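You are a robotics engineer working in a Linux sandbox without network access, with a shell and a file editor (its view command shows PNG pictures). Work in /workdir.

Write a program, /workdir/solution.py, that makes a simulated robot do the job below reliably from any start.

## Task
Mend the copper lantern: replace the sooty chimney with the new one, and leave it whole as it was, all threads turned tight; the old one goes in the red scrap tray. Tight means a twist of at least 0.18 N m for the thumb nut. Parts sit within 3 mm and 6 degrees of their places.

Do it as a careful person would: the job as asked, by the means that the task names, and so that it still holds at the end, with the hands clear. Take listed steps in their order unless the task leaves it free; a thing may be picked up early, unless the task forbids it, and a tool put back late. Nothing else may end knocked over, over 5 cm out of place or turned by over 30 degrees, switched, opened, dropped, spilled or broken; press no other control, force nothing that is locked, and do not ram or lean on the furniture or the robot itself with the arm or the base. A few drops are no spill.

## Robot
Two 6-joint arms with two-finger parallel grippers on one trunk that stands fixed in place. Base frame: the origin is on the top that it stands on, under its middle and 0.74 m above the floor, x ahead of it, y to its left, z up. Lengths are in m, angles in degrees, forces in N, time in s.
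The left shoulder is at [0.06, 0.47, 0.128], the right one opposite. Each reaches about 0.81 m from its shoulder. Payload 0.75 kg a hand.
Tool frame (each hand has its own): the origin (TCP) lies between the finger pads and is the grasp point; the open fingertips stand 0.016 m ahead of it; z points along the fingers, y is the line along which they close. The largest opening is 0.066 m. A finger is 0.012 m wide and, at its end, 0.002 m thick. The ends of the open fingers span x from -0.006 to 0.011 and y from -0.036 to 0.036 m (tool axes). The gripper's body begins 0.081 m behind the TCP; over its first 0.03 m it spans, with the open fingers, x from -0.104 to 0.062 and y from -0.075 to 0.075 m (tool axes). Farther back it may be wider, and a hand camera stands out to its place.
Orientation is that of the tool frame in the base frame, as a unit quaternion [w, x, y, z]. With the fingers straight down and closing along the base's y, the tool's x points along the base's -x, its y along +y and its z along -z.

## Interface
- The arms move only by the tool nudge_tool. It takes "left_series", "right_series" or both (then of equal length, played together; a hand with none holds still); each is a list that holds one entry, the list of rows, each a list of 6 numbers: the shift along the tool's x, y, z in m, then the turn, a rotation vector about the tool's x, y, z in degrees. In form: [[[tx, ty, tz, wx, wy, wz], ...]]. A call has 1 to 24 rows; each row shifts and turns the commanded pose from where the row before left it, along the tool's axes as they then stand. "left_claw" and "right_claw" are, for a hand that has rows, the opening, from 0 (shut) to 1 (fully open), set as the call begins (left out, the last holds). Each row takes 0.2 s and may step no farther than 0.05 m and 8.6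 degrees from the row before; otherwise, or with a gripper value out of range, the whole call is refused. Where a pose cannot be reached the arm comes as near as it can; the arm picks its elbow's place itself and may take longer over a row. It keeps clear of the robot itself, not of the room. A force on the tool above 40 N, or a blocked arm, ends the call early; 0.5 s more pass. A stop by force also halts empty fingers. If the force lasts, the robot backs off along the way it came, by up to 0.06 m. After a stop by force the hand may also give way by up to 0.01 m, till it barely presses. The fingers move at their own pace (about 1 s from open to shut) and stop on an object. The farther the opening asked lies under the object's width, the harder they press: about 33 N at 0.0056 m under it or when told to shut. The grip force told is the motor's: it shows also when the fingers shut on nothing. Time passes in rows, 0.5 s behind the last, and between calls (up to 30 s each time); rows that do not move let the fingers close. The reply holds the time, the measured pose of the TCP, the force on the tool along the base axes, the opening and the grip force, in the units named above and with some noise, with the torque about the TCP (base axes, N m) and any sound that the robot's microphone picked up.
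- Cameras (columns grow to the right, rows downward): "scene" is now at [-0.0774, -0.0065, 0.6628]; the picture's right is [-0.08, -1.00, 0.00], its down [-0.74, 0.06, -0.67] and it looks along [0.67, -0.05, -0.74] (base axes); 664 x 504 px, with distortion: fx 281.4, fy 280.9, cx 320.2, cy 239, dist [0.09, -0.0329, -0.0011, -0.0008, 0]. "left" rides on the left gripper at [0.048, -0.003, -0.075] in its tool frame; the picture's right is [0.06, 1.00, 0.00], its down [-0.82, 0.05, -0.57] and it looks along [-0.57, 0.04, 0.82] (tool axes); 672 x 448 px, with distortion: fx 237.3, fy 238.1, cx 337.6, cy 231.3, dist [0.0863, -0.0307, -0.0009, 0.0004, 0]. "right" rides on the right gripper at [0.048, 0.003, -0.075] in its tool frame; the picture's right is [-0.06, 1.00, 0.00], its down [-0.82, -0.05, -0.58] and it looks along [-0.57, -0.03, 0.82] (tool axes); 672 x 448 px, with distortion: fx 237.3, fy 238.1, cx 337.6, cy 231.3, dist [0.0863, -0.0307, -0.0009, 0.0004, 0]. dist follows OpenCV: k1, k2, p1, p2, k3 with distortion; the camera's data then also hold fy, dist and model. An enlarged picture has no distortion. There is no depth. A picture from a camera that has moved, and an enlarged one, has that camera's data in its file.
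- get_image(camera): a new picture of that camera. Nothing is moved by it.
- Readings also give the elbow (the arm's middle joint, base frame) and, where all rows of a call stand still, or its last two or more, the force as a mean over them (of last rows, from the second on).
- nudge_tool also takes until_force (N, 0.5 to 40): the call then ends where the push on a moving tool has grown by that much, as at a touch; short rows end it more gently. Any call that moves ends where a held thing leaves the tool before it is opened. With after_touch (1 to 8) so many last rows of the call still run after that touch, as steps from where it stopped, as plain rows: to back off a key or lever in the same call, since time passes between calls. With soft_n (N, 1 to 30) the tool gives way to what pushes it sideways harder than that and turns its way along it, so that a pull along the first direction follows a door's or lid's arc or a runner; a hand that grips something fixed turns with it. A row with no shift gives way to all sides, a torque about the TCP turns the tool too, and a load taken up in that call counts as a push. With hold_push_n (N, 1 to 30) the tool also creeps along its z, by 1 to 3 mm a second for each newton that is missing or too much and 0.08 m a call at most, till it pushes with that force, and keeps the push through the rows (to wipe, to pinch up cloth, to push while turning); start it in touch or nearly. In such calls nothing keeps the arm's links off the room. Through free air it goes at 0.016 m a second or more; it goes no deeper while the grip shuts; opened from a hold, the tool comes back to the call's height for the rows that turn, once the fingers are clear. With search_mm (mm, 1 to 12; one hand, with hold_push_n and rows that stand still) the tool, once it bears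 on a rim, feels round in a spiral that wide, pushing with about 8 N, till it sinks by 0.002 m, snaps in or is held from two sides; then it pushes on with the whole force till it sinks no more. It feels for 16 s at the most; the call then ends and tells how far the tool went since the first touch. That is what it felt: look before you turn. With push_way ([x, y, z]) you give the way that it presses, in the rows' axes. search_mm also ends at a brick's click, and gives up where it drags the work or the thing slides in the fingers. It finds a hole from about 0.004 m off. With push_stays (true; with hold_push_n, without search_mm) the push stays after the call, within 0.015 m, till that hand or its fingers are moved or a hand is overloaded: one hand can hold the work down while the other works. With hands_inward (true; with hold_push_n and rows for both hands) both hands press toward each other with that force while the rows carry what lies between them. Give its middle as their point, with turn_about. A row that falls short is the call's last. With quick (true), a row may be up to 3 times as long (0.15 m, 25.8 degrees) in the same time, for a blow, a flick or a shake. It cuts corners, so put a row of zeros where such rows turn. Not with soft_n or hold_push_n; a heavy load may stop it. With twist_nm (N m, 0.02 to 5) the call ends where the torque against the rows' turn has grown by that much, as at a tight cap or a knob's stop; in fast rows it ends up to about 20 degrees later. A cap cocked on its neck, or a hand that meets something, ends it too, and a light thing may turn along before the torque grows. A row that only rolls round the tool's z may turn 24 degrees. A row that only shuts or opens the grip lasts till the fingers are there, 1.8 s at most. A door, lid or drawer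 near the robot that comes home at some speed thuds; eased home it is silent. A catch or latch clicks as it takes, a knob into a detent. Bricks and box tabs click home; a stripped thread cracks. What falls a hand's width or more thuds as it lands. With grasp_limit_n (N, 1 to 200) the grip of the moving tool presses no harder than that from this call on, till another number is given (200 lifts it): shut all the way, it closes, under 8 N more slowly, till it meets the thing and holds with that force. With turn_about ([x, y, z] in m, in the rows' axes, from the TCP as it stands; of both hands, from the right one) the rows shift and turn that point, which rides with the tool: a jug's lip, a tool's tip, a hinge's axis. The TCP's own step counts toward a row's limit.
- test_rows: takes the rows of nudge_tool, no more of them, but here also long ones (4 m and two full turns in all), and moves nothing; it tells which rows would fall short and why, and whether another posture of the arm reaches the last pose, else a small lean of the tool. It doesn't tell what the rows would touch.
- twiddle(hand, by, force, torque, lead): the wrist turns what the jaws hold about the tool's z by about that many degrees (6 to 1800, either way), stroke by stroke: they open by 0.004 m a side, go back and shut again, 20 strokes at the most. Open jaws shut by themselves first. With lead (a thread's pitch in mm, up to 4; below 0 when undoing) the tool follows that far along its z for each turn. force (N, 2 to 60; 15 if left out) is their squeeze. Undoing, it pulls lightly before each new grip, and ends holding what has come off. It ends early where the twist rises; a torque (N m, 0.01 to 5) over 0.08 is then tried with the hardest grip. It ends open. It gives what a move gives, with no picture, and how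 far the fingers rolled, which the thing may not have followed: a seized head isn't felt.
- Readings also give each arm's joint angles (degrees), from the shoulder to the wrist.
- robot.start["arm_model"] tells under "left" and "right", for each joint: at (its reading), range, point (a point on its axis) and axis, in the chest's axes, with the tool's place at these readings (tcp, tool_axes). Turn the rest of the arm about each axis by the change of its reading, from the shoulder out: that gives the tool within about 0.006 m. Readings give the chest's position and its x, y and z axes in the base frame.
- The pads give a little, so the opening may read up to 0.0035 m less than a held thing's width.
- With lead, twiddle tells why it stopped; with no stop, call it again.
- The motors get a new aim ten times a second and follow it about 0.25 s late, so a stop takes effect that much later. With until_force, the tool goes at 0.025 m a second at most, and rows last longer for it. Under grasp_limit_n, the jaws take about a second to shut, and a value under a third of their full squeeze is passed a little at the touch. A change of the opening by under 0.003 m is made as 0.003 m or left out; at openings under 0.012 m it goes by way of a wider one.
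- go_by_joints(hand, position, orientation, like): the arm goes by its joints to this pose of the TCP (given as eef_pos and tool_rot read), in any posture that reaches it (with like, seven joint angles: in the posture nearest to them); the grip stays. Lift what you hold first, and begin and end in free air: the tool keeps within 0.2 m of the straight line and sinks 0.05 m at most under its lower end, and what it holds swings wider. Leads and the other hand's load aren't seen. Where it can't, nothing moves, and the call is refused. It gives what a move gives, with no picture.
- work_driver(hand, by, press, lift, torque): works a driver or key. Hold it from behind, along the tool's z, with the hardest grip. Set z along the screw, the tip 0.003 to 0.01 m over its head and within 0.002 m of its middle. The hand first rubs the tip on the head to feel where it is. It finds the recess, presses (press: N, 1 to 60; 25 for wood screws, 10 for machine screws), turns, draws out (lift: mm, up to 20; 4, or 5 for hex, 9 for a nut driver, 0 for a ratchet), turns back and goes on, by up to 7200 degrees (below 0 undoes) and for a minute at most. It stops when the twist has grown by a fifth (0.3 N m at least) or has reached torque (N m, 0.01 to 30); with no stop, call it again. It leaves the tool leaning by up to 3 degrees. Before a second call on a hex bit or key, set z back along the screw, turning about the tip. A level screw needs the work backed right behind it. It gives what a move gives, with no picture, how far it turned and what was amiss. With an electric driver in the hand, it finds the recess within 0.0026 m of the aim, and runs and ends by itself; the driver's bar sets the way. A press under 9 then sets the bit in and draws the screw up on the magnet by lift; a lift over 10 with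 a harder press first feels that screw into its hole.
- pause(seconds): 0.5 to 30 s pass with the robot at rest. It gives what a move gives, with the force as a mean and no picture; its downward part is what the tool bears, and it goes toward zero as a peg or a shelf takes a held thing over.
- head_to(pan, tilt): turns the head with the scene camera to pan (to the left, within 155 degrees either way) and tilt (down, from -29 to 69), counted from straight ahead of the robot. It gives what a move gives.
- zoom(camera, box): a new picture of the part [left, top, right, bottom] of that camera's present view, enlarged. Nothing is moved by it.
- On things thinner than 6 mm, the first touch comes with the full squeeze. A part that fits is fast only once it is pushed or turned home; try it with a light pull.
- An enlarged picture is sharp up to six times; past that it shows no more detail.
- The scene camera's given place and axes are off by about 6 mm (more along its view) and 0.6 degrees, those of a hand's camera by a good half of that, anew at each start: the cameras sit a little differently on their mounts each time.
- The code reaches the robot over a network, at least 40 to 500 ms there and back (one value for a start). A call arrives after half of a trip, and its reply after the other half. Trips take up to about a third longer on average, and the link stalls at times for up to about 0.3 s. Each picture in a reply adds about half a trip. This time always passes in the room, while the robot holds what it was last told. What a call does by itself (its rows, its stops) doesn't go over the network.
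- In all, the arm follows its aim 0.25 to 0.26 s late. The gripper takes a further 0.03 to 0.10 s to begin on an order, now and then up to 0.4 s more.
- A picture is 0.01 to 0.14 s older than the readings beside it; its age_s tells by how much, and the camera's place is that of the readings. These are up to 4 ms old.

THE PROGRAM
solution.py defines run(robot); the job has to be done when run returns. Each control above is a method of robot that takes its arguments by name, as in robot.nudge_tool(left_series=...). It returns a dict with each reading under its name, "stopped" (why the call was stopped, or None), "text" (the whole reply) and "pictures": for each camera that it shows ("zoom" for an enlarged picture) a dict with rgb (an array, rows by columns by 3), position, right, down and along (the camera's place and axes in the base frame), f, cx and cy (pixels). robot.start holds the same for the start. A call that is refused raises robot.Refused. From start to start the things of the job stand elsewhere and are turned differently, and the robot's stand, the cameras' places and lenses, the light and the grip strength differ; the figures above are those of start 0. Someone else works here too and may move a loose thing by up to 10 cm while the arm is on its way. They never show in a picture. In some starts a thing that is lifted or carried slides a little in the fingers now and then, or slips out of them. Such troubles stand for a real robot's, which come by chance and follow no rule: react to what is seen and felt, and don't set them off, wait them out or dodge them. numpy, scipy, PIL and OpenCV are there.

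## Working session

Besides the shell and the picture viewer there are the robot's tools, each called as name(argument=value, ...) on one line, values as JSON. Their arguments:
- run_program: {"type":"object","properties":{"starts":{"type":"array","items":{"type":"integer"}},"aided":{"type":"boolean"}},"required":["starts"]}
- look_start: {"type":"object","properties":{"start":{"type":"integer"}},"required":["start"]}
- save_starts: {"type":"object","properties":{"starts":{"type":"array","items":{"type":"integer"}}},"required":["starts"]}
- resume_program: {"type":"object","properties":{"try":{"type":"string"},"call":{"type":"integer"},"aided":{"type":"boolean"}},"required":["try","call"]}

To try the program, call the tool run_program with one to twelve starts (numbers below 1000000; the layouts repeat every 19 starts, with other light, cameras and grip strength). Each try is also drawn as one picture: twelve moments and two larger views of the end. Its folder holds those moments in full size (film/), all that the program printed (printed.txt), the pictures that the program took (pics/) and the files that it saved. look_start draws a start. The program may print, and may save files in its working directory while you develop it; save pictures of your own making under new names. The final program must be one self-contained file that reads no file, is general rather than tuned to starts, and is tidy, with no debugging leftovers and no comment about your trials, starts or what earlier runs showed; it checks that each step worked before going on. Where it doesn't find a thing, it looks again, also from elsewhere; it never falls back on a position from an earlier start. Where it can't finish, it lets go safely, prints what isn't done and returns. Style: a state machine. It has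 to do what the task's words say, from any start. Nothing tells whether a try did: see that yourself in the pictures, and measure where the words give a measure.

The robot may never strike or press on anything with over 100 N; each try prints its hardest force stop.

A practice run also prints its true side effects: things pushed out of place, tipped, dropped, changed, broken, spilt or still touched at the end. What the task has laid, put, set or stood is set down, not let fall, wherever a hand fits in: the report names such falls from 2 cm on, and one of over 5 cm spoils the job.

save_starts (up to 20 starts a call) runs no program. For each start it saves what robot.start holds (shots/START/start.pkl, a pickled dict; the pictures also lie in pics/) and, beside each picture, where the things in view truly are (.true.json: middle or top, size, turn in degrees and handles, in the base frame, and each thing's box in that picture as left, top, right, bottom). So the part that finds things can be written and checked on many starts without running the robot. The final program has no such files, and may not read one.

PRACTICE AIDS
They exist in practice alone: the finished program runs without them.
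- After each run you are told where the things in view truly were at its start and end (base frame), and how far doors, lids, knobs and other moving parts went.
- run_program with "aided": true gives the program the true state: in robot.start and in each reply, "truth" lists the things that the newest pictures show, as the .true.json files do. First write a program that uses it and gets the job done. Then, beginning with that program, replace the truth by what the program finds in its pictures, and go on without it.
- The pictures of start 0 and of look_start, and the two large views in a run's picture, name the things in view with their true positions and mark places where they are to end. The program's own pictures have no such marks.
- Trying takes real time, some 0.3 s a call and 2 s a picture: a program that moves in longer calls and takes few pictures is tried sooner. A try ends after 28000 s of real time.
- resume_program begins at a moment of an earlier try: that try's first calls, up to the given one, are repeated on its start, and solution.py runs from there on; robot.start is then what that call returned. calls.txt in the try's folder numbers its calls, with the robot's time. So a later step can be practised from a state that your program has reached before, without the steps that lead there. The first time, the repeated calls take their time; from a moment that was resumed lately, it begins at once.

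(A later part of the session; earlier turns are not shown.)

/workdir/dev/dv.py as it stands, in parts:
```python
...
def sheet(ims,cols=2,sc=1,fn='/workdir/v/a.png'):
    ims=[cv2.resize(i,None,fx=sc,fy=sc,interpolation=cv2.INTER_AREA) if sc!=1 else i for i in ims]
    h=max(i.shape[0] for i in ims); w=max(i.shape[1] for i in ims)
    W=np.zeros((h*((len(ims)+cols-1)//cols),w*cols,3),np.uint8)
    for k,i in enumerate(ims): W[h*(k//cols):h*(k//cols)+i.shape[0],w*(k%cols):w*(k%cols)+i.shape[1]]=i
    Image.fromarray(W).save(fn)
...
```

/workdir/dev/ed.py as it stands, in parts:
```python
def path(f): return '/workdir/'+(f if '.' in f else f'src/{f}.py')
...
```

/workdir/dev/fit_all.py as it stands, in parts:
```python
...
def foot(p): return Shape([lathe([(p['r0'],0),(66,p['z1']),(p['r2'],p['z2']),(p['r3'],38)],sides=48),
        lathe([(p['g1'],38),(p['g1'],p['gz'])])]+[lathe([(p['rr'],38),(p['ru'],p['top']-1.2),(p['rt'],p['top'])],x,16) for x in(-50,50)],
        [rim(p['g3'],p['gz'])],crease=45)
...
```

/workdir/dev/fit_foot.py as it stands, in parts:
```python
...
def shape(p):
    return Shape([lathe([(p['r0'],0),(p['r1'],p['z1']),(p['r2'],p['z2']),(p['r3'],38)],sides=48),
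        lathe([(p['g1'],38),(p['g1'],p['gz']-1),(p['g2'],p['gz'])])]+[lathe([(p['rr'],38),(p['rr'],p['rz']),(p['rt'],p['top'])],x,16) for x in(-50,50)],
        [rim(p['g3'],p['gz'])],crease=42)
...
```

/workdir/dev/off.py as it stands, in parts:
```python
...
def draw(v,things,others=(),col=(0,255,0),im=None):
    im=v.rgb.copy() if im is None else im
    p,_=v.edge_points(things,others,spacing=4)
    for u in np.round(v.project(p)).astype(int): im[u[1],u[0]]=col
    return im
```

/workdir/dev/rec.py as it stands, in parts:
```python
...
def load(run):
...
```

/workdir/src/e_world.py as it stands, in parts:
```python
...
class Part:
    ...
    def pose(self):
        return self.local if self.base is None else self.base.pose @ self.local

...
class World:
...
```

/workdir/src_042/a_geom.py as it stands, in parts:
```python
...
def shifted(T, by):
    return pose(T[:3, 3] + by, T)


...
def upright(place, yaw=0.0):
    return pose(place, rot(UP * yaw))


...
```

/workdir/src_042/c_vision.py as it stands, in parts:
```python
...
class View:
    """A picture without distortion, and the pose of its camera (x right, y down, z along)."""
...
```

```bash
cd /workdir; cat src/c_vision.py; cat dev/seekset.py; cat dev/off.py
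```

```text
from b_shapes import *
# ----------------------------------------------------------------------------
# Seeing: shapes are fitted to the edges in a picture
# ----------------------------------------------------------------------------

class View:
    """A picture without distortion, and the pose of its camera (x right, y down, z along)."""

    def __init__(self, picture):
        rgb = np.ascontiguousarray(picture["rgb"], np.uint8)
        self.f, self.centre = float(picture["f"]), np.array([picture["cx"], picture["cy"]], float)
        if picture.get("dist") is not None:
            lens = np.array([[self.f, 0, self.centre[0]], [0, picture["fy"], self.centre[1]], [0, 0, 1]])
            plain = lens.copy()
            plain[1, 1] = self.f
            rgb = cv2.undistort(rgb, lens, np.array(picture["dist"], float), None, plain)
        axes = np.array([picture["right"], picture["down"], picture["along"]], float).T
        self.pose = pose(picture["position"], Rotation.from_matrix(axes).as_matrix())
        self.rgb = rgb
        self.size = np.array(rgb.shape[1::-1])
        level = np.log(cv2.GaussianBlur(rgb.astype(np.float32), (0, 0), 0.9) + 20)
        r, g, b = cv2.split(level)
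        self.tones = cv2.merge([(r + g + b) / 3, 1.5 * (r - g), (r + g) / 2 - b])

    def project(self, points):
        local = apply(inv(self.pose), points)
        return self.f * local[..., :2] / np.maximum(local[..., 2:], 1e-4) + self.centre

    def on_level(self, pixels, z):
        """Where the rays through these pixels meet the level plane at height z."""
        flat = (np.asarray(pixels, float) - self.centre) / self.f
        rays = np.concatenate([flat, np.ones(flat.shape[:-1] + (1,))], -1) @ self.pose[:3, :3].T
        return self.pose[:3, 3] + rays * (z - self.pose[2, 3]) / np.minimum(rays[..., 2:], -1e-3)

    def shows(self, points, border=4):
        pixels = self.project(points)
        return np.all((pixels > border) & (pixels < self.size - 1 - border), -1)

    def tone_at(self, points):
        columns, rows = self.project(points[self.shows(points)]).astype(int).T
        return np.median(self.tones[rows, columns], 0)

    def silhouette(self, things):
        mask = np.zeros(self.size[::-1], np.uint8)
        for shape, T in things:
            for points in shape.solids:
                pixels = np.clip(self.project(apply(T, points)), -9999, 9999).round().astype(np.int32)
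                cv2.fillConvexPoly(mask, cv2.convexHull(pixels), 1)
        return mask

    def match(self, likeness, shape, T):
        """Slides a shape on its level to where likeness is high within its silhouette and low around it."""
        inside = cv2.morphologyEx(self.silhouette([(shape, T)]), cv2.MORPH_OPEN, np.ones((3, 3)))
        if not inside.any():
            return 0.0, T
        reach = int(np.sqrt(inside.sum()) / 2) + 2
        around = cv2.dilate(inside, np.ones((reach | 1, reach | 1))) - inside
        x, y, w, h = cv2.boundingRect(around | inside)
        template = (inside / inside.sum() - around / max(around.sum(), 1))[y:y + h, x:x + w].astype(np.float32)
        window = np.pad(likeness, reach)[y:y + h + 2 * reach, x:x + w + 2 * reach]
        _, score, _, corner = cv2.minMaxLoc(cv2.matchTemplate(window, template, cv2.TM_CCORR))
        place = self.on_level(self.project(T[:3, 3]) + corner - reach, T[2, 3])
        return score, pose(place, T)

    def edge_points(self, things, others=(), spacing=5.0):
        """Points on the visible edges of things, a list of (shape, pose), with the edges' directions."""
        eye = self.pose[:3, 3]
        points, ways = [], []
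        for shape, T in things:
            a, b = (apply(T, ends) for ends in shape.outline(apply(inv(T), eye)))
            length = np.minimum(np.linalg.norm(self.project(a) - self.project(b), axis=1), 1500)
            total = np.cumsum(length)
            marks = np.arange(spacing / 2, total[-1] if len(total) else 0, spacing)
            k = np.searchsorted(total, marks)
            points.append(b[k] + (a[k] - b[k]) * ((total[k] - marks) / length[k])[:, None])
            ways.append(unit(b[k] - a[k]))
        points, ways = np.vstack(points), np.vstack(ways)
        keep = self.shows(points)
        points, ways = points[keep], ways[keep]
        for group, grow in ((things, -0.1 * MM), (others, 0.7 * MM)):
            for shape, T in group:
                keep = ~shape.hides(apply(inv(T), eye), apply(inv(T), points), grow)
                points, ways = points[keep], ways[keep]
        return points, ways

    def normals(self, points, ways):
        pixels = self.project(points)
        along = unit(self.project(points + 0.1 * MM * ways) - pixels)
        return pixels, along[:, ::-1] * [1, -1]

    def steps_across(self, pixels, normals, reach):
        """For each pixel, the offsets along its normal and the strengths of the tone steps there."""
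        offsets = np.arange(-reach - 2, reach + 3, dtype=float)
        grid = pixels[:, None] + normals[:, None] * offsets[None, :, None]
        side = (normals[:, ::-1] * [1, -1])[:, None]
        tones = sum(cv2.remap(self.tones, (grid + k * side).astype(np.float32), None, cv2.INTER_LINEAR,
                              borderMode=cv2.BORDER_REPLICATE) for k in (-2, 0, 2)) / 3
        slope = np.linalg.norm(tones[:, 2:] - tones[:, :-2], axis=2) / 2
        before, here, after = slope[:, :-2], slope[:, 1:-1], slope[:, 2:]
        peak = (here >= before) & (here > after) & (here > 0.012)
        fine = np.clip(0.5 * (before - after) / np.minimum(before - 2 * here + after, -1e-9), -0.5, 0.5)
        return offsets[2:-2] + fine, np.where(peak, here / (here + 0.03), 0)

    def best_shifts(self, pixels, normals, reach, count):
        """The shifts in the picture, up to reach pixels, that lay these edge pixels best on the picture's edges."""
        scale = int(np.clip(reach // 20, 2, 4))
        small = cv2.resize(self.tones, None, fx=1 / scale, fy=1 / scale, interpolation=cv2.INTER_AREA)
        gx, gy = cv2.Sobel(small, -1, 1, 0, scale=1 / 8), cv2.Sobel(small, -1, 0, 1, scale=1 / 8)
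        xx, yy, xy = (gx * gx).sum(2), (gy * gy).sum(2), (gx * gy).sum(2)
        field = cv2.GaussianBlur(cv2.merge([xx - yy, 2 * xy]) / (xx + yy + 0.03 ** 2)[..., None], (0, 0), 1.0)
        r = int(reach // scale) + 1
        field = np.pad(field, ((r, r), (r, r), (0, 0)))
        score = np.zeros((2 * r + 1, 2 * r + 1), np.float32)
        cells = np.clip(((pixels + 0.5) // scale).astype(int), 0, np.array(small.shape[1::-1]) - 1)
        for (u, v), (nx, ny) in zip(cells, normals):
            patch = field[v:v + 2 * r + 1, u:u + 2 * r + 1]
            score += patch[..., 0] * (nx * nx - ny * ny) + patch[..., 1] * (2 * nx * ny)
        peaks = np.argwhere(score >= cv2.dilate(score, np.ones((5, 5))))
        peaks = peaks[np.argsort(-score[peaks[:, 0], peaks[:, 1]])[:count]]
        return (peaks[:, ::-1] - r) * float(scale)

    def refine(self, things, others, frame, spread, move, widths):
        """Improves move, a shift and turn of things in the axes of frame; gives it with the share of edges met."""
        share, count = 0.0, 0
        for width in widths:
            M = frame @ pose(move[:3], rot(move[3:])) @ inv(frame)
            points, ways = self.edge_points([(shape, M @ T) for shape, T in things], others)
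            count = len(points)
            if count < 12:
                return move, 0.0, count
            pixels, normals = self.normals(points, ways)
            offsets, strength = self.steps_across(pixels, normals, int(2.5 * width + 1))
            rate = self.rates(apply(inv(M @ frame), points), frame, move)
            rate = np.einsum("ik,ikj->ij", normals, rate)
            step = np.zeros(6)
            for sigma in width * np.array([1.0, 0.85, 0.7, 0.6]):
                likely = strength * np.exp(-0.5 * ((offsets - (rate @ step)[:, None]) / sigma) ** 2)
                total = likely.sum(1) + 1e-9
                aim = (likely * offsets).sum(1) / total
                weight = total / (total + 0.15) / (2 * sigma) ** 2
                normal = rate.T @ (rate * weight[:, None]) + np.diag(spread ** -2.0)
                step = np.linalg.solve(normal, rate.T @ (weight * aim) - move * spread ** -2.0)
            move = move + step
            miss = (offsets - (rate @ step)[:, None]) / 1.5
            share = float((np.minimum(strength / 0.45, 1) * np.exp(-0.5 * miss ** 2)).max(1).mean())
        return move, share, count

    def rates(self, local, frame, move):
        """How the pixels of these points change with each of the six numbers of move."""
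        def pixels(m):
            return self.project(apply(frame @ pose(m[:3], rot(m[3:])), local))
        now = pixels(move)
        return np.stack([(pixels(move + 1e-5 * e) - now) / 1e-5 for e in np.eye(6)], -1)

    def fit(self, things, others, frame, spread, search=0.0, guesses=3):
        """Moves things as one body onto the picture's edges.

        spread is how far they may shift along (m) and turn about (rad) the axes of frame; search is how far
        off (m) they may be across the view. Gives the motion and the share of their edges that were found.
        """
        spread = np.maximum(np.array(spread, float), 1e-6)
        starts = [np.zeros(6)]
        points, ways = self.edge_points(things, others)
        if len(points) < 12:
            return np.eye(4), 0.0
        if search:
            depth = np.median(apply(inv(self.pose), points)[:, 2])
            rate = self.rates(apply(inv(frame), points), frame, starts[0]).reshape(-1, 6)
            normal = rate.T @ rate / len(points) + np.diag(spread ** -2.0) * 25
            for shift in self.best_shifts(*self.normals(points, ways), min(search * self.f / depth, 250), guesses):
                if norm(shift) > 4:
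                    starts.append(np.linalg.solve(normal, rate.T @ np.tile(shift, len(points)) / len(points)))
        tries = [self.refine(things, others, frame, spread, move, (7, 4, 2.5, 1.6)) for move in starts]
        move = max(tries, key=lambda t: t[1] * min(1.0, 1.5 * t[2] / len(points)))[0]
        move, share, _ = self.refine(things, others, frame, spread, move, (2.0, 1.3, 1.1))
        return frame @ pose(move[:3], rot(move[3:])) @ inv(frame), share


class Camera:
    def __init__(self, robot, name):
        self.robot, self.name = robot, name
        self.lens, self.error = View(robot.start["pictures"][name]), np.zeros(3)

    def picture(self, points, margin, lens=None):
        """An enlarged picture that takes in these points."""
        lens = lens or self.lens
        points = np.vstack([points + margin * way for way in np.vstack([np.eye(3), -np.eye(3)])])
        pixels = (lens.project(points) - lens.centre) * 1.04 + lens.centre
        middle = (pixels.min(0) + pixels.max(0)) / 2
        low = np.clip(np.minimum(pixels.min(0), middle - [60, 40]), [70, 0], lens.size - [190, 80])
        high = np.clip(pixels.max(0), low + [120, 80], lens.size - [70, 0])
        view = View(self.robot.zoom(camera=self.name, box=[int(x) for x in (*low, *high)])["pictures"]["zoom"])
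        view.pose = shifted(view.pose, self.error)
        return view
"""Pairs of head and hand pictures of the lantern from surveys, in the foot's frame, with the truth."""
import sys,os,pickle; sys.path[:0]=['/workdir/dev']
from off import *
import dv,rec
out=[]
for run in sorted(glob.glob('/workdir/runs/'+sys.argv[1])):
    run=os.path.basename(run); V=dv.views(run); L=rec.log(run); seen=set()
    for k,d in V.items():
        if not d['tag'].startswith('find lantern'): continue
        nxt=[V[j] for j in range(k+1,k+16) if j in V and V[j]['tag'].startswith('lantern')]
        if len(nxt)<2 or nxt[1]['k']!=nxt[0]['k']+1: continue
        t=L[d['call']][2].get('truth'); t=t['things'] if isinstance(t,dict) else t
        def item(d,last):
            F=[f for f in d['fits'] if f['things'][0][0]=='FOOT']; f=F[-1] if last else max(F,key=lambda f:f['share'])
            return dict(png=d['png'],f=d['f'],centre=d['centre'],pose=inv(f['M']@f['things'][0][1])@f['pose'],others=[(n,inv(f['M']@f['things'][0][1])@T) for n,T in f['others']]),f['M']@f['things'][0][1]
        a,F=item(d,False); b,F=item(nxt[0],True)
        ft=[x for x in t if x['name']=='lantern foot']; c=np.array(ft[0]['centre'][:2]) if ft else F[:2,3]
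        on=sorted((x['name'].split()[-1] if 'chimney' not in x['name'] else 'chimney',round(x['centre'][2]*1000),round(norm(x['centre'][:2]-c)*1000),x['tilt']) for x in t if 'centre' in x and x['centre'][2]>.07 and norm(x['centre'][:2]-c)<.07 and 'foot' not in x['name'])
        key=str([(n,z//3) for n,z,r,t in on])
        if key in seen: continue
        seen.add(key); out.append(dict(run=run,k=k,head=a,hand=b,on=on)); print(len(out)-1,run,k,on)
pickle.dump(out,open(sys.argv[2],'wb'))
import sys,json,glob; sys.path[:0]=['/workdir/src','/workdir/dev']
from g_job import *
from PIL import Image
np.set_printoptions(suppress=True,linewidth=200,precision=1)
def f6(g): return np.r_[g[:3]/MM,g[3:]/DEG].round(1)
def view(run,n):
    f=glob.glob(f'/workdir/runs/{run}/pics/{n:03d}_*.png')[0]
    p=json.load(open(f[:-4]+'.json')); p['rgb']=np.array(Image.open(f).convert('RGB')); return View(p)
def draw(v,things,others=(),col=(0,255,0),im=None):
    im=v.rgb.copy() if im is None else im
    p,_=v.edge_points(things,others,spacing=4)
    for u in np.round(v.project(p)).astype(int): im[u[1],u[0]]=col
    return im
```

```bash
cd /workdir; python - <<'E'
import pickle
S=pickle.load(open('v/seek42.pkl','rb'))
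for i,c in enumerate(S): print(i,c['run'],c['k'],c['on'], c['head']['png'].split('/')[-1], c['hand']['png'].split('/')[-1], [n for n,T in c['hand']['others']])
E
cat src/b_shapes.py; cat dev/dv.py; cat dev/ed.py; nproc
```

```text
from a_geom import *
# ----------------------------------------------------------------------------
# Shapes of the things (mm; each has its origin in the middle of its underside)
# ----------------------------------------------------------------------------

FAR = 0.04


def circle(radius, z, x=0.0, sides=32):
    a = np.arange(sides) * 2 * np.pi / sides
    return np.stack([x + radius * np.cos(a), radius * np.sin(a), np.full(sides, float(z))], 1)


def oblong(length, width, radius, z):
    corners = circle(radius / np.cos(np.pi / 16), z, sides=16) @ rot(UP * np.pi / 16)
    return corners + np.sign(corners) * [length / 2 - radius, width / 2 - radius, 0]


def rim(radius, z, x=0.0, sides=32):
    points = circle(radius, z, x, sides)
    return np.vstack([points, points[:1]]), UP if z else -UP


def lathe(profile, x=0.0, sides=32):
    return np.vstack([circle(radius, z, x, sides) for radius, z in profile])


def block(length, width, bottom, top, x=0.0, y=0.0):
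    return np.array([[x + i * length / 2, y + j * width / 2, z] for i in (-1, 1) for j in (-1, 1) for z in (bottom, top)])


def hoop(radius, wire, z):
    section = circle(wire, 0, radius, 10)
    cuts = [section @ rot([0, k * np.pi / 6, 0]).T + [0, 0, z] for k in range(13)]
    return [np.vstack(pair) for pair in zip(cuts, cuts[1:])]


class Shape:
    """Convex solids, lines on their faces (each with its face's normal), and masks: solids without useful edges."""

    def __init__(self, solids, lines=(), masks=(), crease=40):
        self.solids = [points * MM for points in (*solids, *masks)]
        self.hulls, edges = [], []
        for k, points in enumerate(self.solids):
            hull = ConvexHull(points)
            middle = hull.points.mean(0)
            planes = hull.equations[np.unique(hull.equations.round(5), axis=0, return_index=True)[1]]
            self.hulls.append((middle, np.linalg.norm(hull.points - middle, axis=1).max(), planes))
            for i, neighbours in enumerate(hull.neighbors):
                for j in neighbours[neighbours > i]:
                    n0, n1 = hull.equations[i, :3], hull.equations[j, :3]
                    if n0 @ n1 < 0.99999:
                        a, b = np.intersect1d(hull.simplices[i], hull.simplices[j])
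                        shown = k < len(solids)
                        edges.append((hull.points[a], hull.points[b], n0 * shown, n1 * shown, n0 @ n1 < np.cos(crease * DEG)))
        for points, normal in lines:
            edges += [(a * MM, b * MM, normal, normal, True) for a, b in zip(points, points[1:])]
        self.a, self.b, self.n0, self.n1, self.sharp = (np.array(column) for column in zip(*edges))
        points = np.vstack([np.linspace(a, b, int(norm(b - a) / (5 * MM)) + 2) for a, b in zip(self.a, self.b)])
        points = points[np.argsort(-np.linalg.norm(points - points.mean(0), axis=1))]
        self.top = points[:, 2].max()
        self.middle = (points.min(0) + points.max(0)) / 2
        self.radius = np.linalg.norm(points - self.middle, axis=1).max()
        self.points = points[np.unique((points / (5 * MM)).round(), axis=0, return_index=True)[1]]

    def resting(self, axes):
        """The pose in which the shape, turned to these axes, touches down with its middle over the origin."""
        return pose(-axes @ self.middle * FLAT - (np.vstack(self.solids) @ axes[2]).min() * UP, axes)

    def distance(self, points):
        """How far, at least, the nearest of these points lies outside the shape."""
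        least = FAR
        for middle, radius, planes in self.hulls:
            near = points[np.linalg.norm(points - middle, axis=1) < radius + least]
            if len(near):
                least = min(least, (near @ planes[:, :3].T + planes[:, 3]).max(1).min())
        return least

    def outline(self, eye):
        """The ends of the edges that show from eye (in the shape's frame)."""
        front0 = np.einsum("ij,ij->i", self.n0, eye - self.a) > 0
        front1 = np.einsum("ij,ij->i", self.n1, eye - self.a) > 0
        shown = (front0 != front1) | (self.sharp & front0)
        return self.a[shown], self.b[shown]

    def hides(self, eye, points, grow):
        """Which of the points lie behind this shape, grown by that much."""
        hidden = np.zeros(len(points), bool)
        rays = points - eye
        ways = unit(rays)
        for middle, radius, planes in self.hulls:
            near = np.flatnonzero(np.linalg.norm(np.cross(ways, middle - eye), axis=1) < radius + 2 * abs(grow))
            height = planes[:, :3] @ eye + planes[:, 3] - grow
            rate = rays[near] @ planes[:, :3].T
            at = -height / np.where(np.abs(rate) < 1e-12, 1e-12, rate)
            enters = np.where(rate < 0, at, 0).max(1, initial=0)
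            leaves = np.where(rate >= 0, at, 1).min(1, initial=1)
            hidden[near[enters < leaves]] = True
        return hidden


ROD_X = 50
FOOT = Shape([lathe([(65, 0), (66, 4), (62.7, 30), (58.1, 38)], sides=48), lathe([(22.2, 38), (22.2, 48)])]
             + [lathe([(2.7, 38), (2.87, 176.8), (2.2, 178)], x, 16) for x in (-ROD_X, ROD_X)],
             [rim(17.7, 48)], [lathe([(7, 38), (7, 48), (3, 58)], sides=8)], crease=45)
CHIMNEY = Shape([lathe([(15.85, 0), (15.85, 72)])], [rim(12.7, z) for z in (0, 72)])
GLOBE = Shape([lathe([(28.4, 0), (28.4, 90)])], [rim(24, z) for z in (0, 90)])
TUBES = CHIMNEY, GLOBE
COWL = Shape([lathe([(29.5, 6), (29.5, 9), (21.9, 11.9)], sides=40),
              lathe([(21.9, 11.9), (22, 29.3), (19, 37), (3, 40)], sides=40)], [], [lathe([(22.5, 0), (22.5, 6)], sides=16)])
YOKE = Shape([np.vstack([block(124, 19.9, 0.5, 4.5), block(123, 18.9, 0, 5)])],
             [rim(3.6, 5, x, 20) for x in (-ROD_X, ROD_X)], hoop(12.5, 3.3, 20), crease=60)
NUT = Shape([lathe([(6.5, 0), (6.5, 5)], sides=12), lathe([(13, 5), (13, 15)], sides=12)],
            [rim(3.2, z, sides=12) for z in (0, 15)])

FINGER_EDGE = np.array([[12.7, 10.9, -5], [8.4, 1.6, 16], [8.4, -0.15, 16], [-1.5, -0.15, 16], [-16.6, 4.2, -26]])
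FINGER_BODY = [np.vstack([FINGER_EDGE, [[-1.5, 1.6, 16], [16, 3, -20], [16, 18, -20], [-28, 7, -58], [-28, 36, -58], [16, 7, -58], [16, 36, -58]]]),
               np.array([[x, y, z] for x, z in ((16, -20), (25, -28), (31, -42), (30, -66), (0, -66)) for y in (4, 36)], float)]
FINGER_EDGES = {side: Shape([], [(FINGER_EDGE * [1, side, 1], np.array([1.0, 0, 0]))]) for side in (-1, 1)}
FINGERS = {side: Shape([points * [1, side, 1] for points in FINGER_BODY]) for side in (-1, 1)}
PALM = Shape([block(72, 150, -111, -81), block(104, 56, -135, -81, -52), block(30, 28, -110, -66, 47), block(70, 66, -225, -111)])
FOREARM = Shape([block(50, 56, 0, 320), block(72, 48, 190, 270, 11)])
TRAY_WALL = [oblong(130 - 2 * inset, 100 - 2 * inset, 10.5 - inset, z) for inset, z in ((0, 3), (0, 24), (2.6, 24.5), (2.6, 3))]
TRAY = Shape([np.vstack([oblong(125, 95, 8, 0), TRAY_WALL[0]])], [(np.vstack([ring, ring[:1]]), UP) for ring in TRAY_WALL[1:3]],
             [np.vstack([ring[[k - 1, k]] for ring in TRAY_WALL]) for k in range(16)], crease=120)
MAST = Shape([lathe([(55, 0), (55, 60)], sides=12), lathe([(35, 60), (35, 600)], sides=8)])
ARM_BASE = Shape([lathe([(125, 0), (125, 25)], sides=8), lathe([(80, 25), (80, 80), (50, 170)], sides=8)])
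BOARD_SIZE = np.array([620, 330]) * MM
BOARD = Shape([block(*BOARD_SIZE / MM, -1, 0)])
import sys; sys.path[:0]=['/workdir/src','/workdir/dev']
from c_vision import *
import rec,time
from PIL import Image, ImageDraw
np.set_printoptions(suppress=True,linewidth=200,precision=2)
def rd(d,h):
    q=d[h+'_tool_rot']; return pose(d[h+'_eef_pos'],Rotation.from_quat([q[1],q[2],q[3],q[0]]).as_matrix())
def draw(v,things,others=(),text='',img=None,col=(0,255,0)):
    im=v.rgb.copy() if img is None else img
    p,_=v.edge_points(things,others,spacing=4)
    for u in np.round(v.project(p)).astype(int): im[u[1],u[0]]=col
    if text: cv2.putText(im,text,(3,14),0,0.5,(255,255,0),1)
    return im
def sheet(ims,cols=2,sc=1,fn='/workdir/v/a.png'):
    ims=[cv2.resize(i,None,fx=sc,fy=sc,interpolation=cv2.INTER_AREA) if sc!=1 else i for i in ims]
    h=max(i.shape[0] for i in ims); w=max(i.shape[1] for i in ims)
    W=np.zeros((h*((len(ims)+cols-1)//cols),w*cols,3),np.uint8)
    for k,i in enumerate(ims): W[h*(k//cols):h*(k//cols)+i.shape[0],w*(k%cols):w*(k%cols)+i.shape[1]]=i
    Image.fromarray(W).save(fn)
import pickle,glob
def views(run):
    run=glob.glob(f'/workdir/runs/{run}*')[0]; f=open(run+'/views.pkl','rb'); V={}
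    while True:
        try: d=pickle.load(f)
        except Exception: return V
        V[d['k']]=d
def mk(d,i=-1,moved=True):
    F=d['fits'][i]; P=inv(F['M'])@F['pose'] if moved else F['pose']
    return View(dict(rgb=cv2.imdecode(d['png'],1),f=d['f'],cx=d['centre'][0],cy=d['centre'][1],position=P[:3,3],right=P[:3,0],down=P[:3,1],along=P[:3,2]))
def path(f): return '/workdir/'+(f if '.' in f else f'src/{f}.py')
def sub(f,a,b):
    f=path(f); s=open(f).read(); assert s.count(a)==1,(f,a,s.count(a)); open(f,'w').write(s.replace(a,b))
def cut(f,a,b,new):
    f=path(f); s=open(f).read(); i=s.index(a); j=s.index(b,i) if b else len(s); open(f,'w').write(s[:i]+new+s[j:])
2Traceback (most recent call last):
  File "<stdin>", line 3, in <module>
AttributeError: 'numpy.ndarray' object has no attribute 'split'
```

```bash
cd /workdir; cat > dev/sk.py <<'E'
import sys,pickle; sys.path[:0]=['/workdir/dev']
from off import *
import dv
S=pickle.load(open('/workdir/v/seek42.pkl','rb'))
def mk(d):
    P=d['pose']; return View(dict(rgb=cv2.imdecode(d['png'],1),f=d['f'],cx=d['centre'][0],cy=d['centre'][1],position=P[:3,3],right=P[:3,0],down=P[:3,1],along=P[:3,2]))
E
python - <<'E'
import sys; sys.path[:0]=['/workdir/dev']
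from sk import *
for i,c in enumerate(S): print(i,c['run'],c['k'],c['on'], [n for n,T in c['hand']['others']][:3], mk(c['head']).size, round(c['head']['f']), mk(c['hand']).size, round(c['hand']['f']))
ims=[]
for i in (3,13,23,22,18,2):
    for w in('head','hand'):
        v=mk(S[i][w]); im=draw(v,[(FOOT,np.eye(4))]); ims.append(cv2.resize(im,None,fx=400/im.shape[0],fy=400/im.shape[0],interpolation=cv2.INTER_AREA)[:,:450])
dv.sheet(ims,4)
E
```

```text
0 042_start130 1 [('chimney', 84, 2, 0), ('cowl', 152, 2, 0), ('globe', 93, 2, 0), ('nut', 184, 49, 0), ('nut', 184, 52, 0), ('yoke', 189, 2, 0)] ['TRAY', 'CHIMNEY', 'CHIMNEY'] [664 504] 1328 [672 448] 380
1 042_start130 22 [('chimney', 84, 2, 0), ('cowl', 152, 2, 0), ('globe', 93, 2, 0), ('nut', 184, 52, 0), ('yoke', 189, 2, 0)] ['TRAY', 'CHIMNEY', 'CHIMNEY'] [664 504] 1339 [672 448] 400
2 042_start130 71 [('chimney', 84, 2, 0)] ['TRAY', 'CHIMNEY', 'CHIMNEY'] [664 504] 1328 [672 448] 394
3 042_start130 102 [] ['TRAY', 'CHIMNEY', 'CHIMNEY'] [664 504] 1351 [672 448] 402
4 042_start131 1 [('chimney', 84, 5, 0), ('cowl', 152, 5, 0), ('globe', 93, 5, 0), ('nut', 184, 45, 0), ('nut', 184, 56, 0), ('yoke', 189, 5, 0)] ['TRAY', 'CHIMNEY', 'CHIMNEY'] [664 504] 1327 [672 448] 387
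5 042_start131 49 [('chimney', 84, 6, 0), ('globe', 93, 6, 0)] ['TRAY', 'CHIMNEY', 'CHIMNEY'] [664 504] 1327 [672 448] 395
6 042_start131 106 [('chimney', 84, 4, 0)] ['TRAY', 'CHIMNEY', 'CHIMNEY'] [664 504] 1339 [672 448] 404
7 042_start132 1 [('chimney', 84, 3, 0), ('cowl', 152, 3, 0), ('globe', 93, 3, 0), ('nut', 184, 48, 0), ('nut', 184, 53, 0), ('yoke', 189, 3, 0)] ['TRAY', 'CHIMNEY', 'CHIMNEY'] [664 504] 1321 [672 448] 376
8 042_start132 48 [('chimney', 84, 4, 0), ('globe', 93, 4, 0)] ['TRAY', 'CHIMNEY', 'CHIMNEY'] [664 504] 1333 [672 448] 398
9 042_start133 1 [('chimney', 84, 5, 0), ('cowl', 152, 5, 0), ('globe', 93, 5, 0), ('nut', 184, 49, 0), ('nut', 184, 51, 0), ('yoke', 189, 5, 0)] ['TRAY', 'CHIMNEY', 'CHIMNEY'] [664 504] 1359 [672 448] 372
10 042_start133 29 [('chimney', 84, 5, 0), ('cowl', 152, 5, 0), ('globe', 93, 5, 0), ('nut', 184, 48, 0), ('yoke', 189, 5, 0)] ['TRAY', 'CHIMNEY', 'CHIMNEY'] [664 504] 1325 [672 448] 414
11 042_start133 84 [('chimney', 84, 6, 0), ('globe', 93, 5, 0)] ['TRAY', 'CHIMNEY', 'CHIMNEY'] [664 504] 1326 [672 448] 401
12 042_start135 1 [('chimney', 84, 17, 0), ('cowl', 152, 17, 0), ('globe', 93, 17, 0), ('nut', 184, 48, 0), ('nut', 184, 57, 0), ('yoke', 189, 17, 0)] ['TRAY', 'CHIMNEY', 'CHIMNEY'] [664 504] 1393 [672 448] 407
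13 042_start135 66 [] ['TRAY', 'CHIMNEY', 'CHIMNEY'] [664 504] 1353 [672 448] 398
14 042_start136 1 [('chimney', 84, 7, 0), ('cowl', 152, 7, 0), ('globe', 93, 7, 0), ('nut', 184, 44, 0), ('nut', 184, 57, 0), ('yoke', 189, 7, 0)] ['TRAY', 'CHIMNEY', 'CHIMNEY'] [664 504] 1330 [672 448] 377
15 042_start136 44 [('chimney', 84, 9, 0), ('cowl', 152, 8, 0), ('globe', 93, 8, 0)] ['TRAY', 'CHIMNEY', 'CHIMNEY'] [664 504] 1341 [672 448] 392
16 042_start136 68 [('chimney', 84, 7, 0)] ['TRAY', 'CHIMNEY', 'CHIMNEY'] [664 504] 1409 [672 448] 387
17 042_start137 1 [('chimney', 84, 12, 0), ('cowl', 152, 12, 0), ('globe', 93, 12, 0), ('nut', 184, 46, 0), ('nut', 184, 56, 0), ('yoke', 189, 12, 0)] ['TRAY', 'CHIMNEY', 'CHIMNEY'] [664 504] 1384 [672 448] 402
18 042_start137 47 [('chimney', 84, 12, 0), ('cowl', 152, 12, 0), ('globe', 93, 12, 0), ('yoke', 191, 12, 8)] ['TRAY', 'CHIMNEY', 'CHIMNEY'] [664 504] 1329 [672 448] 406
19 042_start139 1 [('chimney', 84, 7, 0), ('cowl', 152, 7, 0), ('globe', 93, 7, 0), ('nut', 184, 43, 0), ('nut', 184, 57, 0), ('yoke', 189, 7, 0)] ['TRAY', 'CHIMNEY', 'CHIMNEY'] [664 504] 1334 [672 448] 388
20 042_start139 22 [('chimney', 84, 6, 0), ('cowl', 152, 6, 0), ('globe', 93, 6, 0), ('nut', 184, 44, 0), ('yoke', 189, 6, 0)] ['TRAY', 'CHIMNEY', 'CHIMNEY'] [664 504] 1346 [672 448] 402
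21 042_start139 77 [('chimney', 84, 10, 0), ('globe', 93, 8, 0)] ['TRAY', 'CHIMNEY', 'CHIMNEY'] [664 504] 1408 [672 448] 406
22 042_start139 119 [('chimney', 87, 10, 12), ('globe', 98, 20, 14)] ['TRAY', 'CHIMNEY', 'CHIMNEY'] [664 504] 1346 [672 448] 391
23 042_start139 220 [] ['TRAY', 'CHIMNEY', 'CHIMNEY'] [664 504] 1334 [672 448] 399
```

View /workdir/v/a.png

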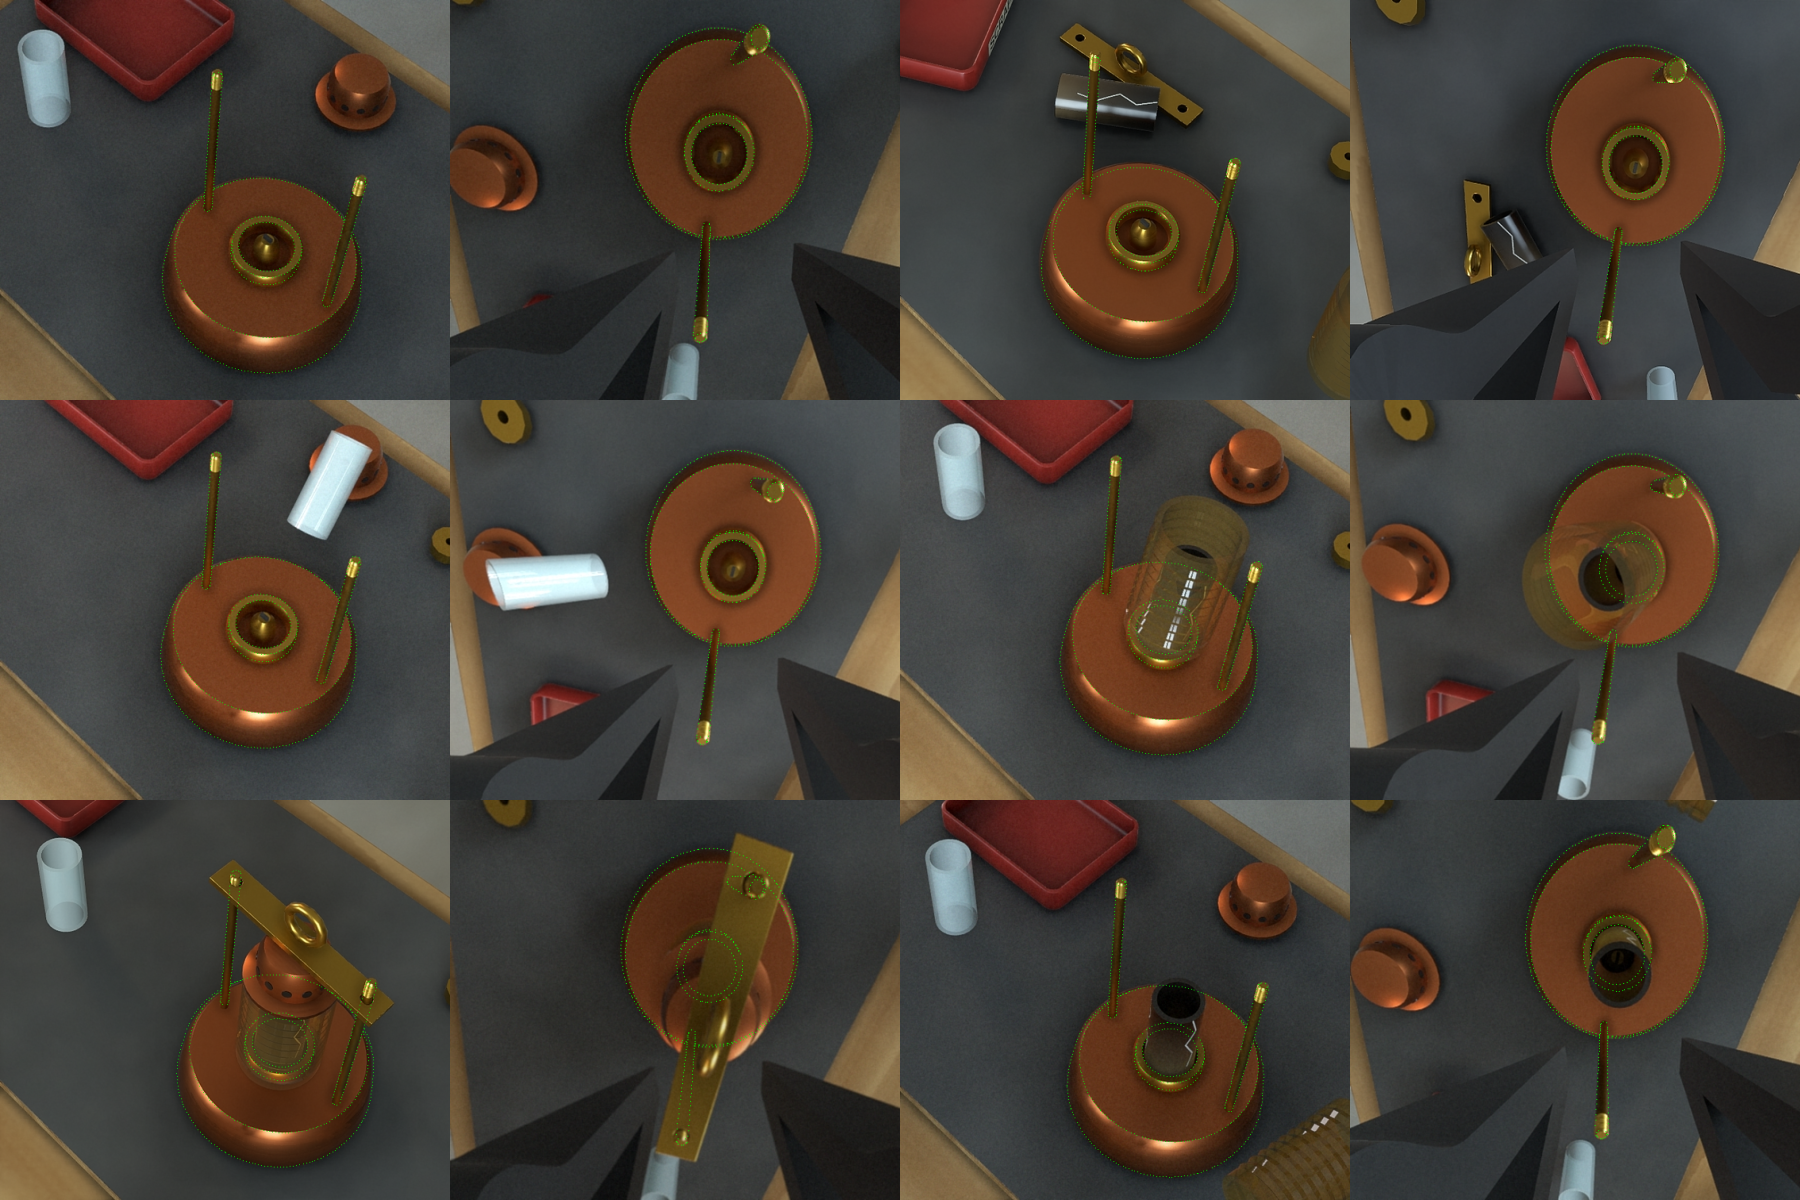

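```bash
cd /workdir; cat > dev/sk2.py <<'E'
from sk import *
import time
SH={k:v for k,v in globals().items() if isinstance(v,Shape)}
SH.update({'FINGER':FINGERS[1]})
print(set(n for c in S for n,T in c['hand']['others']))
def oth(c):
    o=[]
    f=[T for n,T in c['hand']['others'] if n not in SH or 'FING' in n]
    return [(FINGERS[s],T) for s,T in zip((-1,1),f[-2:])]
for i,c in enumerate(S):
    w=World(); w.foot.put(np.eye(4))
    names=[n for n,*_ in c['on']]
    have={w.old:'chimney' in names,w.globe:'globe' in names,w.cowl:'cowl' in names,w.yoke:'yoke' in names}
    if names.count('nut')==1: have[w.nuts[0]]=have[w.nuts[1]]=None
    else: have[w.nuts[0]]=have[w.nuts[1]]='nut' in names
    a,b=mk(c['hand']),mk(c['head']); line=f'{i:2d} '
    top=[p for p,h in have.items() if h is not False]
    order=list(have)
    k=len(top)
    test=order[max(k-1,0):k+1] if k<5 else order[4:]
    if i==22: test=order[:3]
    for part in test:
        others=[(FOOT,np.eye(4))]+[(p.shape,p.seat) for p,h in have.items() if h and p is not part]
        guesses=[shifted(part.seat,h*UP) for h in (0,part.entry/2,part.entry)]
        guesses+=[part.seat@upright([0,0,0],t*DEG) for t in range(10,180,10) if not part.round]
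        guesses+=[shifted(part.seat,part.entry/2*UP)@pose(axes=rot(rot(UP*t*DEG)[:,0]*12*DEG)) for t in range(0,360,60) if part.shape in TUBES+(COWL,)]
        fits=[]
        for g in guesses:
            M,s=a.fit([(part.shape,g)],others+oth(c),g,[4*MM]*3+[3*DEG]*3,12*MM)
            T=M@g
            M2,s2=b.fit([(part.shape,T)],others,T,[1.5*MM,1.5*MM,3*MM]+[2*DEG]*3,0)
            M3,s3=a.fit([(part.shape,M2@T)],others+oth(c),M2@T,[1.*MM]*3+[1*DEG]*3,0)
            fits.append((s,s2,s3,M3@M2@T))
        s1=max(f[0] for f in fits); f=max(fits,key=lambda f:min(f[1],f[2]))
        line+=f'| {part.name.split()[-1]:7s} {str(have[part])[0]} {s1:.2f} -> {f[0]:.2f} {f[1]:.2f} {f[2]:.2f} {f6(gap(part.seat,f[3]))[:5].round().astype(int)} '
    print(line,flush=True)
E
cd dev; time python sk2.py
```

```text
{'FINGERS[-1]', 'COWL', 'YOKE', 'GLOBE', 'TRAY', 'FINGERS[1]', 'NUT', 'CHIMNEY'}
 0 | nut     T 0.98 -> 0.98 0.96 0.98 [ 0  0  1  0 -1] | nut     T 0.93 -> 0.92 0.91 0.94 [ 0  0  0  0 -1] 
 1 | nut     N 0.97 -> 0.97 0.94 0.97 [0 0 0 0 1] | nut     N 0.48 -> 0.48 0.51 0.41 [-7 -4 -7 -1 -1] 
 2 | chimney T 0.98 -> 0.98 0.92 0.96 [-1 -1  0  0  0] | globe   F 0.50 -> 0.48 0.51 0.48 [ 4 -5  5  9 -8] 
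 3 | chimney F 0.97 -> 0.71 0.55 0.61 [ -6   2 -10   2  -3] 
 4 | nut     T 0.96 -> 0.93 0.92 0.97 [0 0 0 1 0] | nut     T 0.93 -> 0.93 0.92 0.92 [ 0  0  0  0 -1] 
 5 | globe   T 0.88 -> 0.88 0.90 0.87 [-1  1 -1  1  1] | cowl    F 0.66 -> 0.66 0.61 0.63 [ 2  0 -9 -8 -9] 
 6 | chimney T 0.98 -> 0.98 0.95 0.98 [ 0  0 -1  0  0] | globe   F 0.40 -> 0.40 0.31 0.40 [ 3 -3  1 10 -8] 
 7 | nut     T 0.96 -> 0.96 0.94 0.94 [0 0 0 1 0] | nut     T 0.94 -> 0.94 0.93 0.93 [ 0  0  0  0 -1] 
 8 | globe   T 0.89 -> 0.89 0.87 0.89 [-1  0  0  0  0] | cowl    F 0.67 -> 0.55 0.53 0.57 [  0  -1 -12  -8   2] 
 9 | nut     T 0.84 -> 0.83 0.93 0.83 [0 0 0 0 1] | nut     T 0.95 -> 0.95 0.95 0.95 [ 0  0  1  0 -1] 
10 | nut     N 0.96 -> 0.96 0.94 0.94 [0 0 0 1 0] | nut     N 0.66 -> 0.35 0.28 0.36 [ 2 -5  7  2  1] 
11 | globe   T 0.88 -> 0.87 0.90 0.85 [-1  1  1  0  0] | cowl    F 0.66 -> 0.66 0.61 0.64 [ 1  1 -9 -3 -4] 
12 | nut     T 0.94 -> 0.94 0.89 0.92 [ 0  0  1 -1 -1] | nut     T 0.97 -> 0.97 0.91 0.93 [-2 -1  2 -1 -1] 
13 | chimney F 0.97 -> 0.95 0.32 0.95 [-8  3  9  4 -3] 
14 | nut     T 0.98 -> 0.98 0.94 0.98 [ 0  0  1 -1 -1] | nut     T 0.95 -> 0.94 0.92 0.94 [ 0  0  1  0 -1] 
15 | cowl    T 0.92 -> 0.92 0.92 0.92 [1 0 1 0 0] | yoke    F 0.35 -> 0.31 0.33 0.37 [ 8 -9 20  0  4] 
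16 | chimney T 0.98 -> 0.97 0.95 0.96 [ 3 -5  0 -4 -2] | globe   F 0.40 -> 0.38 0.49 0.41 [ 2  0 -2 11 -4] 
17 | nut     T 0.90 -> 0.90 0.93 0.89 [0 0 0 1 0] | nut     T 0.90 -> 0.89 0.95 0.89 [ 1  0 -1  1  0] 
18 | yoke    T 0.92 -> 0.90 0.94 0.91 [ 0  0  0  5 -3] | nut     F 0.51 -> 0.51 0.24 0.50 [10  2 -3  0  2] 
19 | nut     T 0.97 -> 0.97 0.95 0.96 [0 0 0 2 0] | nut     T 0.93 -> 0.93 0.91 0.91 [ 0  0  0  0 -1] 
20 | nut     N 0.96 -> 0.96 0.94 0.95 [0 0 0 0 0] | nut     N 0.41 -> 0.41 0.50 0.37 [-6 -4 -3  3 -2] 
21 | globe   T 0.86 -> 0.85 0.86 0.86 [-2  1  0  0  1] | cowl    F 0.67 -> 0.66 0.61 0.63 [  1   2 -11   2  -2] 
22 | chimney T 0.00 -> 0.00 0.00 0.00 [0 0 0 0 0] | globe   T 0.86 -> 0.86 0.92 0.87 [ 0 -5  7 14  1] | cowl    F 0.47 -> 0.47 0.57 0.49 [-4 -9 -1 14 -2] 
23 | chimney F 0.95 -> 0.94 0.49 0.94 [  0  -5  12  -1 -12] 
real	0m28.027s
user	0m28.094s
sys	0m0.079s
```

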